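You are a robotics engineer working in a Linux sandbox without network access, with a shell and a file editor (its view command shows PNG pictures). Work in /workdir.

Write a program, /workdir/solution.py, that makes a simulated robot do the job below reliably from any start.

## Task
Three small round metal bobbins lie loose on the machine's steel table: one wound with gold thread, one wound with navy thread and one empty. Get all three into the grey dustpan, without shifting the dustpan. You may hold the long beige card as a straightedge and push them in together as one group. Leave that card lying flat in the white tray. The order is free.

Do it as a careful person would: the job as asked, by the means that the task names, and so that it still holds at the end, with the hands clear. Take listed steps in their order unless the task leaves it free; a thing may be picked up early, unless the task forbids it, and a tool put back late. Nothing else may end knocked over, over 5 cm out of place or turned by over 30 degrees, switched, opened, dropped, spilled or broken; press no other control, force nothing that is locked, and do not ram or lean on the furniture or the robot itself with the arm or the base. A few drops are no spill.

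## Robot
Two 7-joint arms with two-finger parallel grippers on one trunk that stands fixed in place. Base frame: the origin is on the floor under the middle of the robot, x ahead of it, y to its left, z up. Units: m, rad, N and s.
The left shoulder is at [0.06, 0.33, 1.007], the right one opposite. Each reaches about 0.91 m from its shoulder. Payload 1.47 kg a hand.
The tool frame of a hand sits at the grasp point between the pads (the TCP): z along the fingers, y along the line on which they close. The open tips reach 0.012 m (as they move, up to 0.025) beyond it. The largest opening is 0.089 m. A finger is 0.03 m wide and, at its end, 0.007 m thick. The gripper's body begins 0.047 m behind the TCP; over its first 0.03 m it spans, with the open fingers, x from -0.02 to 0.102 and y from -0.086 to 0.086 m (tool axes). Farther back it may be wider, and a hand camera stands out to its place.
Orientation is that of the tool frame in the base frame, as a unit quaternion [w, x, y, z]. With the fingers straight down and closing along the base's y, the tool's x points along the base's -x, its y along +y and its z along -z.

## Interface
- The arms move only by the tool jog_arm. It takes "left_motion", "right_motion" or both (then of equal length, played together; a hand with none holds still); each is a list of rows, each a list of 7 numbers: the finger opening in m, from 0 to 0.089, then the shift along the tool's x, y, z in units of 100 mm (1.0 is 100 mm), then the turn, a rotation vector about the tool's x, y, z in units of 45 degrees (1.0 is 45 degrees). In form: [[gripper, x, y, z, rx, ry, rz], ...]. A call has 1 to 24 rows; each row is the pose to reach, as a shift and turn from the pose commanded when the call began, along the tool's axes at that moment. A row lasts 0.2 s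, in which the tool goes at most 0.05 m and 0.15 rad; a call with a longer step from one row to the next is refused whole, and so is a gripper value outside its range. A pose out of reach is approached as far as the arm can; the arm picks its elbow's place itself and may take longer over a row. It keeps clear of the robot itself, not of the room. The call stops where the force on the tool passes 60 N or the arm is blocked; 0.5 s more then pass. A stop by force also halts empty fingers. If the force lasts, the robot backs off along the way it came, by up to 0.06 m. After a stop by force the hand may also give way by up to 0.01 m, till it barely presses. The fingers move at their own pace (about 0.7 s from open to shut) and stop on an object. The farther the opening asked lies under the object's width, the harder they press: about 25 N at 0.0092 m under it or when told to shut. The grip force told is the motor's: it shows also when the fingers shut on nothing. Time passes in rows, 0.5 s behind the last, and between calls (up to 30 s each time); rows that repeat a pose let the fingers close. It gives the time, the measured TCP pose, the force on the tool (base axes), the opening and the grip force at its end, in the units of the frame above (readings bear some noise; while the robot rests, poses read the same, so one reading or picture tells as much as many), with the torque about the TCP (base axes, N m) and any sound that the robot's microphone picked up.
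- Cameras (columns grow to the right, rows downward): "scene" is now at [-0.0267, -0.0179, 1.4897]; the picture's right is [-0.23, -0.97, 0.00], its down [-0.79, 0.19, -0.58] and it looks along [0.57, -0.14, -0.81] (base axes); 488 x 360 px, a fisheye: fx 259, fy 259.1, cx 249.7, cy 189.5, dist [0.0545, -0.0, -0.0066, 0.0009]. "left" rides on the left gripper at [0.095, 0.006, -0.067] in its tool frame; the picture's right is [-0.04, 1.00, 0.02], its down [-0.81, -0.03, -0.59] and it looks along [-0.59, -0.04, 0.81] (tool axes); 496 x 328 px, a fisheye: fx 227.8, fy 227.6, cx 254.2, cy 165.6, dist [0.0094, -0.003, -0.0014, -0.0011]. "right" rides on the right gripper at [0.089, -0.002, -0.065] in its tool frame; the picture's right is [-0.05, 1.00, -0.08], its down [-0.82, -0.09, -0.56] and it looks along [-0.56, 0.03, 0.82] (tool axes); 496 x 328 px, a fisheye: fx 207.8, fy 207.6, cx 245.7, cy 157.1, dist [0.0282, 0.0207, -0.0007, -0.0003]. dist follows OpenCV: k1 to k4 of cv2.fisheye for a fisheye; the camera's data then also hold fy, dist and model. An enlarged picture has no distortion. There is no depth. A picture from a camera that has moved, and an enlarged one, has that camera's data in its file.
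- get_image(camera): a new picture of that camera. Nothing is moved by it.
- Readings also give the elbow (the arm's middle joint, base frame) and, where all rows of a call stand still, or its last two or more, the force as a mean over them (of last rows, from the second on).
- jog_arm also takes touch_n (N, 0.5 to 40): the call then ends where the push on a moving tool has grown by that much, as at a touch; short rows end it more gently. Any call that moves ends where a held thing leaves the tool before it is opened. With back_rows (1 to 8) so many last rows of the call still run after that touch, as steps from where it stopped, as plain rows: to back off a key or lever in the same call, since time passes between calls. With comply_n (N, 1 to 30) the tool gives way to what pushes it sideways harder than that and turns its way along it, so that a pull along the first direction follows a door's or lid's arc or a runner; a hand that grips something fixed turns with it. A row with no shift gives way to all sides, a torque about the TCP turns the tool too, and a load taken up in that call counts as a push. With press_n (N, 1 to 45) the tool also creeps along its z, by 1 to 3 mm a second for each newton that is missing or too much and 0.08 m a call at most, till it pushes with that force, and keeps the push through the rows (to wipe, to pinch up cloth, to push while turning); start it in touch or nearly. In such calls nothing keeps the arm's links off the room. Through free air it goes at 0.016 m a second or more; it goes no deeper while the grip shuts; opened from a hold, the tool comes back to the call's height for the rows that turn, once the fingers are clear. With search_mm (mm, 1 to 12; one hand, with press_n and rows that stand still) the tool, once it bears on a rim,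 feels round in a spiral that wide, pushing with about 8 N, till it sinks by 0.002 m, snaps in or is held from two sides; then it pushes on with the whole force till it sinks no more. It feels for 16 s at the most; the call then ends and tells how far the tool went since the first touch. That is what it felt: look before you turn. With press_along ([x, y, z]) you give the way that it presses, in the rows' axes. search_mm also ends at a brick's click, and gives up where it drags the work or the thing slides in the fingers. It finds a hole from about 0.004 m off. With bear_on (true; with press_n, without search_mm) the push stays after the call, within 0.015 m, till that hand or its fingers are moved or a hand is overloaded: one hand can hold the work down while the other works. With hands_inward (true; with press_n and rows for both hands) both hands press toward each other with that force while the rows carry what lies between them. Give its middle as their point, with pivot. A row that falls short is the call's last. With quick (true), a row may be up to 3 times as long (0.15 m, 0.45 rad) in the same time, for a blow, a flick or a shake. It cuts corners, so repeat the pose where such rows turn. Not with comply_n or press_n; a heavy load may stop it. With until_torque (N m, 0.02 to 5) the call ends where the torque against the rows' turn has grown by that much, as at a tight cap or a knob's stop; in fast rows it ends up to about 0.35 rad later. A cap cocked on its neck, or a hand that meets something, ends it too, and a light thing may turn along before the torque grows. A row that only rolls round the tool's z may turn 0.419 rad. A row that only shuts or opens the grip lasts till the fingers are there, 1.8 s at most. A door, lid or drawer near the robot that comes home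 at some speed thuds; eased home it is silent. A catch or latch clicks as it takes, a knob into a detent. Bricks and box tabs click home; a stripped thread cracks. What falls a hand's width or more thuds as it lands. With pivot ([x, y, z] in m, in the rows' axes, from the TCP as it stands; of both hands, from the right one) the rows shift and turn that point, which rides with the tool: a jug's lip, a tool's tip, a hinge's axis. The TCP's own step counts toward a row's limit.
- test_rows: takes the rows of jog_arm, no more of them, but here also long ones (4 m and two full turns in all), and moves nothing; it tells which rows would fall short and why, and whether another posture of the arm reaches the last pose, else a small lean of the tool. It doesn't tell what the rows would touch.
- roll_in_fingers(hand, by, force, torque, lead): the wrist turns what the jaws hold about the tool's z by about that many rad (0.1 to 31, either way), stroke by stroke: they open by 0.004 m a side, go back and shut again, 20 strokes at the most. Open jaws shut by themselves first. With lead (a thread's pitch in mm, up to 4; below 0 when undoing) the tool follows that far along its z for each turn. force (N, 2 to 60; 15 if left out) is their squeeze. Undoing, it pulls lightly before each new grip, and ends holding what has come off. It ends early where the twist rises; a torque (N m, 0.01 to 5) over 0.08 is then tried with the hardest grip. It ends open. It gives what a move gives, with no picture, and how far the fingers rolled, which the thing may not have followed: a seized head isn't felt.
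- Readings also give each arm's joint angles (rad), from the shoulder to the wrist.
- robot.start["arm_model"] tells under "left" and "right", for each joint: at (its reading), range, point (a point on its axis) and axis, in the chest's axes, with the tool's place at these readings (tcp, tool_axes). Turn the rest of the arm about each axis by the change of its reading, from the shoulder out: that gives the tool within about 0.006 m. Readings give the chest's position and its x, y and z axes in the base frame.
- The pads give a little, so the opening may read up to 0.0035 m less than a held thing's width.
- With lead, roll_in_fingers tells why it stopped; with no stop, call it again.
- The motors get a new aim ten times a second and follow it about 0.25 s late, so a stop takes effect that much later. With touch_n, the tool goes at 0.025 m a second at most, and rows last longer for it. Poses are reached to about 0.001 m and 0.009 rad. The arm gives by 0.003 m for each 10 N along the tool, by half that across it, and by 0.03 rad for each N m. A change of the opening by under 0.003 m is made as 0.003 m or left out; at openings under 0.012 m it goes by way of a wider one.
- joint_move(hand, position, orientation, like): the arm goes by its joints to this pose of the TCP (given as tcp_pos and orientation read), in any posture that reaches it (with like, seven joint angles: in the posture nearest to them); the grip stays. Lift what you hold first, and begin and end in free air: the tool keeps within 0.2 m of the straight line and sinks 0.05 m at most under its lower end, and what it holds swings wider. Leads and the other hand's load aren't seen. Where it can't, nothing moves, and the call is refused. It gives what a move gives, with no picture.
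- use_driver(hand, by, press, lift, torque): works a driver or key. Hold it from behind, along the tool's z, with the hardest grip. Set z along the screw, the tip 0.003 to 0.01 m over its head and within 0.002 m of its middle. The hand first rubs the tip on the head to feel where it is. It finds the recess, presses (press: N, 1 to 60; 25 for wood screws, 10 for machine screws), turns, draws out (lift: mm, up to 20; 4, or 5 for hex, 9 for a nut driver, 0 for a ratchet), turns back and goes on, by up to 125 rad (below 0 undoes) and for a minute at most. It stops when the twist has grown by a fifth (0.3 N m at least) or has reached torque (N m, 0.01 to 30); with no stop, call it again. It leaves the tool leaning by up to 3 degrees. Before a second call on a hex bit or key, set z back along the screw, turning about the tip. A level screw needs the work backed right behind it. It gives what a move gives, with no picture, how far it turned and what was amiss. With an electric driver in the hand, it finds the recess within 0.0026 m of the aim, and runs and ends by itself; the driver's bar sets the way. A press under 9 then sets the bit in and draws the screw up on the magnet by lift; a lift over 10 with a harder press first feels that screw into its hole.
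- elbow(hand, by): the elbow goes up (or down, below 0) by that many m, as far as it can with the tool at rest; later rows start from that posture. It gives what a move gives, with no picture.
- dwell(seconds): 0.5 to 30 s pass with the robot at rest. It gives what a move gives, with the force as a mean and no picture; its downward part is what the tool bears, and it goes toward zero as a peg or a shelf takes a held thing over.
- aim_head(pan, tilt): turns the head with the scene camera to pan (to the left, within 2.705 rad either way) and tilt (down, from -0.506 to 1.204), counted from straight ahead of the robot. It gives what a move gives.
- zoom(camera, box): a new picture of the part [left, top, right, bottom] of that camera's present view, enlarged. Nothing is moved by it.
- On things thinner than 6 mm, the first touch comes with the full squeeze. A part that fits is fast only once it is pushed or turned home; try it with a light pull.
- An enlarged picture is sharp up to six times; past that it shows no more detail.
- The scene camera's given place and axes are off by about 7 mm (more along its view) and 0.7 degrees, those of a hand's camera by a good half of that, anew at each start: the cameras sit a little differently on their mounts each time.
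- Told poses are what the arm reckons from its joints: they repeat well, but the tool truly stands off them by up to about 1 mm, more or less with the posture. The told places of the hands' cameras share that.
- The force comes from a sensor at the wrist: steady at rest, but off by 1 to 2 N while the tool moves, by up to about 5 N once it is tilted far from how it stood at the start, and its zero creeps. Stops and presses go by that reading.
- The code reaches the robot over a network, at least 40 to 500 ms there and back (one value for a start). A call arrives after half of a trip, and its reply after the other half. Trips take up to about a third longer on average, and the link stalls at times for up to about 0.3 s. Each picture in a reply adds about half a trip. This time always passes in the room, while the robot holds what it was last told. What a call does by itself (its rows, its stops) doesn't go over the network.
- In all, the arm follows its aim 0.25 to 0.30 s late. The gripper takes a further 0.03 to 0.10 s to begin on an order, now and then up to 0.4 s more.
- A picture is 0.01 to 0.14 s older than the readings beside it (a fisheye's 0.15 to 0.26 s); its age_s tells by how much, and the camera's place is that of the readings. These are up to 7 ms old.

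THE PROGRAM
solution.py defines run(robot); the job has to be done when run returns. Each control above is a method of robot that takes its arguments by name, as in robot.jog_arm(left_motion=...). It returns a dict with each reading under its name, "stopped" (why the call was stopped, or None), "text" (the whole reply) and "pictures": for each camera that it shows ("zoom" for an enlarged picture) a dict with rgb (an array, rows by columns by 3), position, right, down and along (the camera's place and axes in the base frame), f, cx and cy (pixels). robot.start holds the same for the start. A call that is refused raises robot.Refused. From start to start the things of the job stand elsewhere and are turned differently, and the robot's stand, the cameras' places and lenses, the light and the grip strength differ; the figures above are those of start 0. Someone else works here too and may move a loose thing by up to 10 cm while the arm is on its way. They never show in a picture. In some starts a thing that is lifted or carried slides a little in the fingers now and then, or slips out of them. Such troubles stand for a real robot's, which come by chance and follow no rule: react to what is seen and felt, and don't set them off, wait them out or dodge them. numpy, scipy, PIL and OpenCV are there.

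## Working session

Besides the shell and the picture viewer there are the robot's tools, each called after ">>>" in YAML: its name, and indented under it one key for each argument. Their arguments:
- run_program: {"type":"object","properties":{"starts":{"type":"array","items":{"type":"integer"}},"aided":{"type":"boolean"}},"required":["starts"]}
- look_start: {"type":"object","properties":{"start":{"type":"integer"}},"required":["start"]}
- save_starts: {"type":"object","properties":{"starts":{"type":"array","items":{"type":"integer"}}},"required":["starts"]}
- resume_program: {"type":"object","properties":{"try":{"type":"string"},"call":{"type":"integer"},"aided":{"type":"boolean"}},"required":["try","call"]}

Start 0 reads:
time_s: 0.0
left_tcp_pos: [0.37, 0.1292, 1.2322]
left_orientation: [0.0, 0.0, 1.0, 0.0]
left_ft_force: [0.0, 0.0, 0.0]
left_torque: [0.0, 0.0, 0.0]
left_opening: 0.0888
left_grasp_force: 0.1
left_joint angles: [0.726, -0.218, -0.12, 1.489, -0.028, 1.869, -2.539]
left_elbow: [0.055, 0.3432, 1.304]
right_tcp_pos: [0.36, -0.1533, 1.246]
right_orientation: [-0.001, 0.0, 1.0, 0.0]
right_ft_force: [0.0, 0.0, 0.0]
right_torque: [0.0, 0.0, 0.0]
right_opening: 0.0888
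right_grasp_force: 0.2
right_joint angles: [1.166, -0.297, -0.457, 1.478, -0.138, 1.93, -2.464]
right_elbow: [0.065, -0.377, 1.3008]
chest position: [0.0001, -0.0001, 1.007]
chest axes: [[1.0, -0.0004, 0.0], [0.0004, 1.0, 0.0], [0.0, 0.0, 1.0]]
head pan, tilt: [-0.234, 0.949]
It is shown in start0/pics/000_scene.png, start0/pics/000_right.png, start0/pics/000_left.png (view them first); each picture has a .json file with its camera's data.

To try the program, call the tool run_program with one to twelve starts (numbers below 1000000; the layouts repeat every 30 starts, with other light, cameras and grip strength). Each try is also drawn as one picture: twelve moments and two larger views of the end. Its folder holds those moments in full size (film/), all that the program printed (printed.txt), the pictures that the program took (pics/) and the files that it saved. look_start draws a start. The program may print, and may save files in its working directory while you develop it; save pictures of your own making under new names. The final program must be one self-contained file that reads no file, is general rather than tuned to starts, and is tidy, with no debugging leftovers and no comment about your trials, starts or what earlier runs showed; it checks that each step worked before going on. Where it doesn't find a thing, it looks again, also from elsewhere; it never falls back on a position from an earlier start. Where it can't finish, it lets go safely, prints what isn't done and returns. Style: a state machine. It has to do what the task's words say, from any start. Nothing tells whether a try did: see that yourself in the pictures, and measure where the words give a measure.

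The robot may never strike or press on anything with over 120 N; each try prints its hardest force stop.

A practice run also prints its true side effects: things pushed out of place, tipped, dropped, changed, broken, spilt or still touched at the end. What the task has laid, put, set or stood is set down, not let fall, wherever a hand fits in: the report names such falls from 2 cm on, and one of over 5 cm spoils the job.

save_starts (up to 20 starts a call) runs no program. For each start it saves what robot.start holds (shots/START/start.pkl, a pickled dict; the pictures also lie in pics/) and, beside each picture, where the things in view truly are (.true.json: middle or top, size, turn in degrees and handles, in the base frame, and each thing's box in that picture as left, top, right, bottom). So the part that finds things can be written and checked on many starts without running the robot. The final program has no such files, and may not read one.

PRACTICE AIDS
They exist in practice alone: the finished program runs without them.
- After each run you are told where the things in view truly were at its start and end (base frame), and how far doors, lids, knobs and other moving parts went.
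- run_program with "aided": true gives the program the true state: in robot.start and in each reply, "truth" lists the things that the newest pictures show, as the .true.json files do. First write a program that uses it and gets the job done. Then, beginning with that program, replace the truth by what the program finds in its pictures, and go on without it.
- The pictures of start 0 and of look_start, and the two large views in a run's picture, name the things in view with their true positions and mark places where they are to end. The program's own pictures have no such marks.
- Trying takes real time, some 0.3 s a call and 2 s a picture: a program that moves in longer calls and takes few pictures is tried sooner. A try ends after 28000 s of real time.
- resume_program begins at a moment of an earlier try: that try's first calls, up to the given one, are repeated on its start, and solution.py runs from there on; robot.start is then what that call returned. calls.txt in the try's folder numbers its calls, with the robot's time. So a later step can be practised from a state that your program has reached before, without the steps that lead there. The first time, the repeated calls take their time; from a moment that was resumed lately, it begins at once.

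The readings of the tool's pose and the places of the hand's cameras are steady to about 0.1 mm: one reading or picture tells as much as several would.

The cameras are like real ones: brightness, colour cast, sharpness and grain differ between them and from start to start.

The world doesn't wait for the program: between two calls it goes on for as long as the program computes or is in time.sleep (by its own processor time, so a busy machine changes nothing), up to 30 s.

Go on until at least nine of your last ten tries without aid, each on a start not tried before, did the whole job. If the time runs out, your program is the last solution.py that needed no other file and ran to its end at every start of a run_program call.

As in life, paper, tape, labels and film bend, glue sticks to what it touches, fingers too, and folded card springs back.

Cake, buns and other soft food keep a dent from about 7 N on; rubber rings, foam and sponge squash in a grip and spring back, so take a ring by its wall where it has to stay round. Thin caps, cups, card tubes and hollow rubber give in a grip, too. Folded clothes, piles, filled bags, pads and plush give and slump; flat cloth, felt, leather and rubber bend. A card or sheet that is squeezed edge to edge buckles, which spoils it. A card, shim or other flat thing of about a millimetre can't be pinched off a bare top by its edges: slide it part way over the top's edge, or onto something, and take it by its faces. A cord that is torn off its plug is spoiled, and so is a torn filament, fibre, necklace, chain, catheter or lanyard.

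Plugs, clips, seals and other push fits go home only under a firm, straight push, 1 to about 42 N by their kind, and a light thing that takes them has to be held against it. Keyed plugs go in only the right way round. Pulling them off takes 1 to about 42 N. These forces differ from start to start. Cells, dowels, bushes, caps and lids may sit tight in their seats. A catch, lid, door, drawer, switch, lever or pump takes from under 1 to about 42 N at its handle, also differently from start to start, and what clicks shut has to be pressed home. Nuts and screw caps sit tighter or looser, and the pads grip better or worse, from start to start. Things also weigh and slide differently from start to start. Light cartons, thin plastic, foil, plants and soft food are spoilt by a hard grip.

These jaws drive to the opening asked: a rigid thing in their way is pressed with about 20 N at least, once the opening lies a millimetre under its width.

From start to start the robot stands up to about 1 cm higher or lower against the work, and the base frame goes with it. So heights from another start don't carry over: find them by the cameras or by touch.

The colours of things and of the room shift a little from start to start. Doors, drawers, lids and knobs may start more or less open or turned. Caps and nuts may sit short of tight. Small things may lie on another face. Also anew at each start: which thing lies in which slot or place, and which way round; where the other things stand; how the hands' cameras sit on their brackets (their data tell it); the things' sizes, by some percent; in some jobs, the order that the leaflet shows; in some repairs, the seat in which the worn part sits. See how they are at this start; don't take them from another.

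```bash
cd /workdir; ls -laR . | head -50; cat start0/pics/*.json; nproc; python3 -c "import cv2, scipy, numpy; print(cv2.__version__, scipy.__version__, numpy.__version__)"
```

```text
.:
total 16
drwxr-xr-x  4 agent agent 4096 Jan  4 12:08 .
drwxr-xr-x 22 root  root  4096 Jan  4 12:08 ..
drwxr-xr-x  2 agent agent 4096 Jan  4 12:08 pics
drwxr-xr-x  3 agent agent 4096 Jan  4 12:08 start0

./pics:
total 8
drwxr-xr-x 2 agent agent 4096 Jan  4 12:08 .
drwxr-xr-x 4 agent agent 4096 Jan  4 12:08 ..

./start0:
total 12
drwxr-xr-x 3 agent agent 4096 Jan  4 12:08 .
drwxr-xr-x 4 agent agent 4096 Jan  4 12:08 ..
drwxr-xr-x 2 agent agent 4096 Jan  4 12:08 pics

./start0/pics:
total 816
drwxr-xr-x 2 agent agent   4096 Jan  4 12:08 .
drwxr-xr-x 3 agent agent   4096 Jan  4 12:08 ..
-rw-r--r-- 1 agent agent    275 Jan  1  1970 000_left.json
-rw-r--r-- 1 agent agent 236655 Jan  1  1970 000_left.png
-rw-r--r-- 1 agent agent    275 Jan  1  1970 000_right.json
-rw-r--r-- 1 agent agent 273090 Jan  1  1970 000_right.png
-rw-r--r-- 1 agent agent    274 Jan  1  1970 000_scene.json
-rw-r--r-- 1 agent agent 301235 Jan  1  1970 000_scene.png
{"position": [0.2744, 0.1361, 1.3002], "right": [0.0449, 0.9989, -0.0162], "down": [0.8077, -0.0267, 0.589], "along": [0.588, -0.0396, -0.8079], "f": 227.8, "cx": 254.2, "cy": 165.6, "fy": 227.6, "dist": [0.0094, -0.003, -0.0014, -0.0011], "model": "fisheye", "age_s": 0.201}{"position": [0.2714, -0.1552, 1.3121], "right": [0.0553, 0.9953, 0.0795], "down": [0.8246, -0.0904, 0.5584], "along": [0.563, 0.0347, -0.8257], "f": 207.8, "cx": 245.7, "cy": 157.1, "fy": 207.6, "dist": [0.0282, 0.0207, -0.0007, -0.0003], "model": "fisheye", "age_s": 0.172}{"position": [-0.0267, -0.0179, 1.4897], "right": [-0.2319, -0.9727, 0.0], "down": [-0.7909, 0.1885, -0.5822], "along":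 [0.5663, -0.135, -0.8131], "f": 259.0, "cx": 249.7, "cy": 189.5, "fy": 259.1, "dist": [0.0545, -0.0, -0.0066, 0.0009], "model": "fisheye", "age_s": 0.176}2
4.12.0 1.16.1 2.3.5
```

View /workdir/start0/pics/000_scene.png

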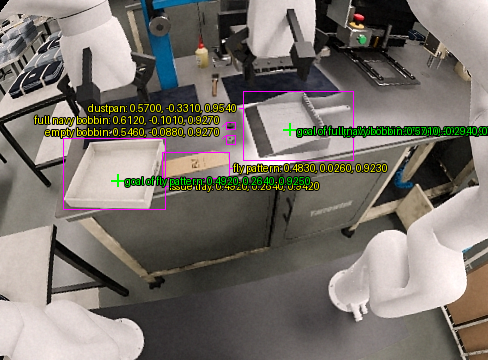

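View /workdir/start0/pics/000_right.png

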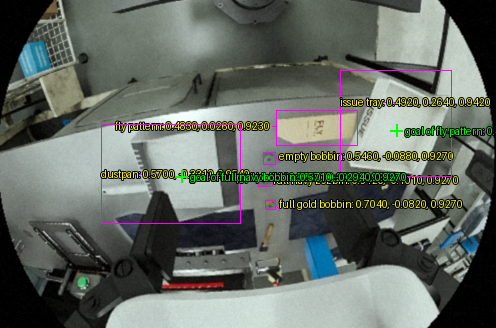

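View /workdir/start0/pics/000_left.png

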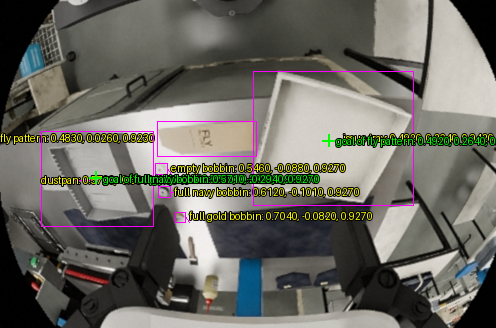

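>>> save_starts:
  starts: [0,1,2,3,4,5,6,7,8,9,10,11,12,13,14,15,16,17,18,19]

```text
shots/0: start.pkl, pics/000_scene.true.json, pics/000_right.true.json, pics/000_left.true.json
shots/1: start.pkl, pics/000_scene.true.json, pics/000_right.true.json, pics/000_left.true.json
shots/2: start.pkl, pics/000_scene.true.json, pics/000_right.true.json, pics/000_left.true.json
shots/3: start.pkl, pics/000_scene.true.json, pics/000_right.true.json, pics/000_left.true.json
shots/4: start.pkl, pics/000_scene.true.json, pics/000_right.true.json, pics/000_left.true.json
shots/5: start.pkl, pics/000_scene.true.json, pics/000_right.true.json, pics/000_left.true.json
shots/6: start.pkl, pics/000_scene.true.json, pics/000_right.true.json, pics/000_left.true.json
shots/7: start.pkl, pics/000_scene.true.json, pics/000_right.true.json, pics/000_left.true.json
shots/8: start.pkl, pics/000_scene.true.json, pics/000_right.true.json, pics/000_left.true.json
shots/9: start.pkl, pics/000_scene.true.json, pics/000_right.true.json, pics/000_left.true.json
shots/10: start.pkl, pics/000_scene.true.json, pics/000_right.true.json, pics/000_left.true.json
shots/11: start.pkl, pics/000_scene.true.json, pics/000_right.true.json, pics/000_left.true.json
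shots/12: start.pkl, pics/000_scene.true.json, pics/000_right.true.json, pics/000_left.true.json
shots/13: start.pkl, pics/000_scene.true.json, pics/000_right.true.json, pics/000_left.true.json
shots/14: start.pkl, pics/000_scene.true.json, pics/000_right.true.json, pics/000_left.true.json
shots/15: start.pkl, pics/000_scene.true.json, pics/000_right.true.json, pics/000_left.true.json
shots/16: start.pkl, pics/000_scene.true.json, pics/000_right.true.json, pics/000_left.true.json
shots/17: start.pkl, pics/000_scene.true.json, pics/000_right.true.json, pics/000_left.true.json
shots/18: start.pkl, pics/000_scene.true.json, pics/000_right.true.json, pics/000_left.true.json
shots/19: start.pkl, pics/000_scene.true.json, pics/000_right.true.json, pics/000_left.true.json
```

>>> look_start:
  start: 1

```text
time_s: 0.0
left_tcp_pos: [0.3241, 0.2199, 1.2569]
left_orientation: [0.001, 0.002, 1.0, 0.0]
left_ft_force: [0.0, 0.0, 0.0]
left_torque: [0.0, 0.0, 0.0]
left_opening: 0.0889
left_grasp_force: 0.0
left_joint angles: [1.23, -0.517, -0.456, 1.574, -0.246, 2.026, -2.429]
left_elbow: [0.0471, 0.436, 1.2849]
right_tcp_pos: [0.3812, -0.0902, 1.2013]
right_orientation: [0.0, 0.001, 1.0, 0.001]
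right_ft_force: [0.0, 0.0, 0.0]
right_torque: [0.0, 0.0, 0.0]
right_opening: 0.0889
right_grasp_force: 0.0
right_joint angles: [0.628, -0.164, 0.01, 1.536, 0.002, 1.768, -2.501]
right_elbow: [0.063, -0.3269, 1.305]
chest position: [0.0001, -0.0001, 1.0069]
chest axes: [[1.0, -0.0003, 0.0], [0.0003, 1.0, 0.0], [0.0, 0.0, 1.0]]
head pan, tilt: [0.408, 1.131]
pictures: runs/002_start1/pics/000_scene.png, runs/002_start1/pics/000_right.png, runs/002_start1/pics/000_left.png
```

```bash
cd /workdir; ls shots/0 shots/0/pics; cat shots/0/pics/000_scene.true.json; echo; cat shots/0/pics/000_right.true.json; echo; python3 -c "
import pickle
d=pickle.load(open('shots/0/start.pkl','rb'))
for k,v in d.items():
    if k=='pictures':
        for c,p in v.items(): print(c,{a:(b if a!='rgb' else b.shape) for a,b in p.items()})
    else: print(k,repr(v))
"
```

```text
shots/0:
pics
start.pkl

shots/0/pics:
000_left.json
000_left.png
000_left.true.json
000_right.json
000_right.png
000_right.true.json
000_scene.json
000_scene.png
000_scene.true.json
{"time_s": 0.0, "things": [{"name": "full gold bobbin", "centre": [0.704, -0.082, 0.927], "size": [0.026, 0.025, 0.011], "yaw": 27.0, "tilt": 0, "foot_top_z": [0.922, 0.933]}, {"name": "dustpan", "top": [0.571, -0.294, 0.927], "size": [0.143, 0.202], "yaw": 88.0}, {"name": "empty bobbin", "centre": [0.546, -0.088, 0.927], "size": [0.026, 0.025, 0.011], "yaw": 70.0, "tilt": 0, "foot_top_z": [0.922, 0.933], "box": [226, 135, 235, 144]}, {"name": "full navy bobbin", "centre": [0.612, -0.101, 0.927], "size": [0.026, 0.025, 0.011], "yaw": 129.0, "tilt": 0, "foot_top_z": [0.922, 0.933], "box": [226, 122, 235, 129]}, {"name": "fly pattern", "centre": [0.483, 0.026, 0.923], "size": [0.062, 0.19, 0.003], "yaw": 2.0, "tilt": 0, "foot_top_z": [0.922, 0.925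], "box": [162, 152, 229, 178]}, {"name": "issue tray", "top": [0.492, 0.264, 0.925], "size": [0.205, 0.245], "yaw": -14.0}, {"name": "issue tray", "centre": [0.492, 0.264, 0.942], "size": [0.217, 0.256, 0.039], "yaw": -14.0, "tilt": 0, "foot_top_z": [0.922, 0.961], "box": [63, 138, 165, 209]}, {"name": "dustpan", "centre": [0.57, -0.331, 0.954], "size": [0.343, 0.245, 0.064], "yaw": 88.0, "tilt": 0, "foot_top_z": [0.922, 0.985], "handles": [[0.567, -0.45, 0.971]], "box": [243, 91, 353, 160]}]}
{"time_s": 0.0, "things": [{"name": "full gold bobbin", "centre": [0.704, -0.082, 0.927], "size": [0.026, 0.025, 0.011], "yaw": 27.0, "tilt": 0, "foot_top_z": [0.922, 0.933], "box": [265, 200, 275, 209]}, {"name": "dustpan", "top": [0.571, -0.294, 0.927], "size": [0.143, 0.202], "yaw": 88.0}, {"name": "empty bobbin", "centre": [0.546, -0.088, 0.927], "size": [0.026, 0.025, 0.011], "yaw": 70.0, "tilt": 0, "foot_top_z": [0.922, 0.933], "box": [263, 152, 275, 164]}, {"name": "full navy bobbin", "centre": [0.612, -0.101, 0.927], "size": [0.026, 0.025, 0.011], "yaw": 129.0, "tilt": 0, "foot_top_z": [0.922, 0.933], "box": [258, 175, 269, 186]}, {"name": "fly pattern", "centre": [0.483, 0.026, 0.923], "size": [0.062, 0.19, 0.003], "yaw": 2.0, "tilt": 0, "foot_top_z": [0.922, 0.925], "box": [276, 110, 357, 145]}, {"name": "issue tray", "top": [0.492, 0.264, 0.925], "size": [0.205, 0.245], "yaw": -14.0}, {"name": "issue tray", "centre": [0.492, 0.264, 0.942], "size": [0.217, 0.256, 0.039], "yaw": -14.0, "tilt": 0, "foot_top_z": [0.922, 0.961], "box": [340, 70, 451, 176]}, {"name": "dustpan", "centre": [0.57, -0.331, 0.954], "size": [0.343, 0.245, 0.064], "yaw": 88.0, "tilt": 0, "foot_top_z": [0.922, 0.985], "handles": [[0.567, -0.45, 0.971]], "box": [101, 124, 240, 223]}]}
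stopped None
text 'time_s: 0.0\nleft_tcp_pos: [0.37, 0.1292, 1.2322]\nleft_orientation: [0.0, 0.0, 1.0, 0.0]\nleft_ft_force: [0.0, 0.0, 0.0]\nleft_torque: [0.0, 0.0, 0.0]\nleft_opening: 0.0888\nleft_grasp_force: 0.1\nleft_joint angles: [0.726, -0.218, -0.12, 1.489, -0.028, 1.869, -2.539]\nleft_elbow: [0.055, 0.3432, 1.304]\nright_tcp_pos: [0.36, -0.1533, 1.246]\nright_orientation: [-0.001, 0.0, 1.0, 0.0]\nright_ft_force: [0.0, 0.0, 0.0]\nright_torque: [0.0, 0.0, 0.0]\nright_opening: 0.0888\nright_grasp_force: 0.2\nright_joint angles: [1.166, -0.297, -0.457, 1.478, -0.138, 1.93, -2.464]\nright_elbow: [0.065, -0.377, 1.3008]\nchest position: [0.0001, -0.0001, 1.007]\nchest axes: [[1.0, -0.0004, 0.0], [0.0004, 1.0, 0.0], [0.0, 0.0, 1.0]]\nhead pan, tilt: [-0.234, 0.949]'
time_s 0.0
left_tcp_pos [0.37, 0.1292, 1.2322]
left_orientation [0.0, 0.0, 1.0, 0.0]
left_ft_force [0.0, 0.0, 0.0]
left_torque [0.0, 0.0, 0.0]
left_opening 0.0888
left_grasp_force 0.1
left_joint angles [0.726, -0.218, -0.12, 1.489, -0.028, 1.869, -2.539]
left_elbow [0.055, 0.3432, 1.304]
right_tcp_pos [0.36, -0.1533, 1.246]
right_orientation [-0.001, 0.0, 1.0, 0.0]
right_ft_force [0.0, 0.0, 0.0]
right_torque [0.0, 0.0, 0.0]
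right_opening 0.0888
right_grasp_force 0.2
right_joint angles [1.166, -0.297, -0.457, 1.478, -0.138, 1.93, -2.464]
right_elbow [0.065, -0.377, 1.3008]
chest position [0.0001, -0.0001, 1.007]
chest axes [[1.0, -0.0004, 0.0], [0.0004, 1.0, 0.0], [0.0, 0.0, 1.0]]
head pan, tilt [-0.234, 0.949]
scene {'position': array([-0.0267, -0.0179,  1.4897]), 'right': array([-0.2319, -0.9727,  0.    ]), 'down': array([-0.7909,  0.1885, -0.5822]), 'along': array([ 0.5663, -0.135 , -0.8131]), 'f': 259.0, 'cx': 249.7, 'cy': 189.5, 'fy': 259.1, 'dist': array([ 0.0545, -0.    , -0.0066,  0.0009]), 'model': 'fisheye', 'age_s': 0.176, 'rgb': (360, 488, 3)}
right {'position': array([ 0.2714, -0.1552,  1.3121]), 'right': array([0.0553, 0.9953, 0.0795]), 'down': array([ 0.8246, -0.0904,  0.5584]), 'along': array([ 0.563 ,  0.0347, -0.8257]), 'f': 207.8, 'cx': 245.7, 'cy': 157.1, 'fy': 207.6, 'dist': array([ 0.0282,  0.0207, -0.0007, -0.0003]), 'model': 'fisheye', 'age_s': 0.172, 'rgb': (328, 496, 3)}
left {'position': array([0.2744, 0.1361, 1.3002]), 'right': array([ 0.0449,  0.9989, -0.0162]), 'down': array([ 0.8077, -0.0267,  0.589 ]), 'along': array([ 0.588 , -0.0396, -0.8079]), 'f': 227.8, 'cx': 254.2, 'cy': 165.6, 'fy': 227.6, 'dist': array([ 0.0094, -0.003 , -0.0014, -0.0011]), 'model': 'fisheye', 'age_s': 0.201, 'rgb': (328, 496, 3)}
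arm_model {'left': {'at': [0.72658, -0.21834, -0.12008, 1.48877, -0.0274, 1.86907, -2.54033], 'range': [[-3.05433, 3.05433], [-2.02458, 2.05949], [-3.05433, 3.05433], [-0.05236, 3.15905], [-3.05433, 3.05433], [-1.65806, 3.10669], [-3.05433, 3.05433]], 'point': [[0.06, 0.33, 0.0], [0.06, 0.33, 0.0], [0.0126, 0.3722, 0.286], [0.0548, 0.3431, 0.2973], [0.3071, 0.1725, 0.4722], [0.3071, 0.1725, 0.4722], [0.3698, 0.1295, 0.3752]], 'axis': [[0.0, 0.0, -1.0], [0.6644, 0.7474, 0.0], [0.1619, -0.1439, -0.9763], [0.5722, 0.8197, -0.0259], [-0.788, 0.5408, -0.2942], [0.5658, 0.8245, 0.0002], [-0.0004, 0.0, 1.0]], 'slides': [False, False, False, False, False, False, False], 'tcp': [0.3698, 0.1295, 0.2254], 'tool_axes': [[-1.0, 0.0001, -0.0004], [0.0001, 1.0, 0.0], [0.0004, 0.0, -1.0]]}, 'right': {'at': [1.16536, -0.29723, -0.45763, 1.47742, -0.13701, 1.92981, -2.4651], 'range': [[-3.05433, 3.05433], [-2.02458, 2.05949], [-3.05433, 3.05433], [-0.05236, 3.15905], [-3.05433, 3.05433], [-1.65806, 3.10669], [-3.05433, 3.05433]], 'point': [[0.06, -0.33, 0.0], [0.06, -0.33, 0.0], [0.0261, -0.4089, 0.2802], [0.0652, -0.3766, 0.2939], [0.3011, -0.2011, 0.486], [0.3011, -0.2011, 0.486], [0.3602, -0.1534, 0.3889]], 'axis': [[0.0, 0.0, 1.0], [-0.9189, 0.3945, 0.0], [-0.1155, -0.2691, 0.9561], [-0.6577, 0.7421, 0.1294], [0.7303, 0.5862, 0.3508], [-0.6264, 0.7795, 0.0015], [-0.0015, 0.0007, -1.0]], 'slides': [False, False, False, False, False, False, False], 'tcp': [0.36, -0.1533, 0.2391], 'tool_axes': [[-1.0, -0.0004, 0.0015], [-0.0004, 1.0, 0.0007], [-0.0015, 0.0007, -1.0]]}}
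```

View /workdir/runs/002_start1/pics/000_scene.png

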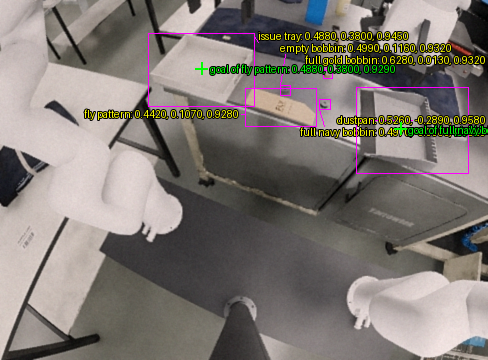

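>>> save_starts:
  starts: [20,21,22,23,24,25,26,27,28,29]

```text
shots/20: start.pkl, pics/000_scene.true.json, pics/000_right.true.json, pics/000_left.true.json
shots/21: start.pkl, pics/000_scene.true.json, pics/000_right.true.json, pics/000_left.true.json
shots/22: start.pkl, pics/000_scene.true.json, pics/000_right.true.json, pics/000_left.true.json
shots/23: start.pkl, pics/000_scene.true.json, pics/000_right.true.json, pics/000_left.true.json
shots/24: start.pkl, pics/000_scene.true.json, pics/000_right.true.json, pics/000_left.true.json
shots/25: start.pkl, pics/000_scene.true.json, pics/000_right.true.json, pics/000_left.true.json
shots/26: start.pkl, pics/000_scene.true.json, pics/000_right.true.json, pics/000_left.true.json
shots/27: start.pkl, pics/000_scene.true.json, pics/000_right.true.json, pics/000_left.true.json
shots/28: start.pkl, pics/000_scene.true.json, pics/000_right.true.json, pics/000_left.true.json
shots/29: start.pkl, pics/000_scene.true.json, pics/000_right.true.json, pics/000_left.true.json
```

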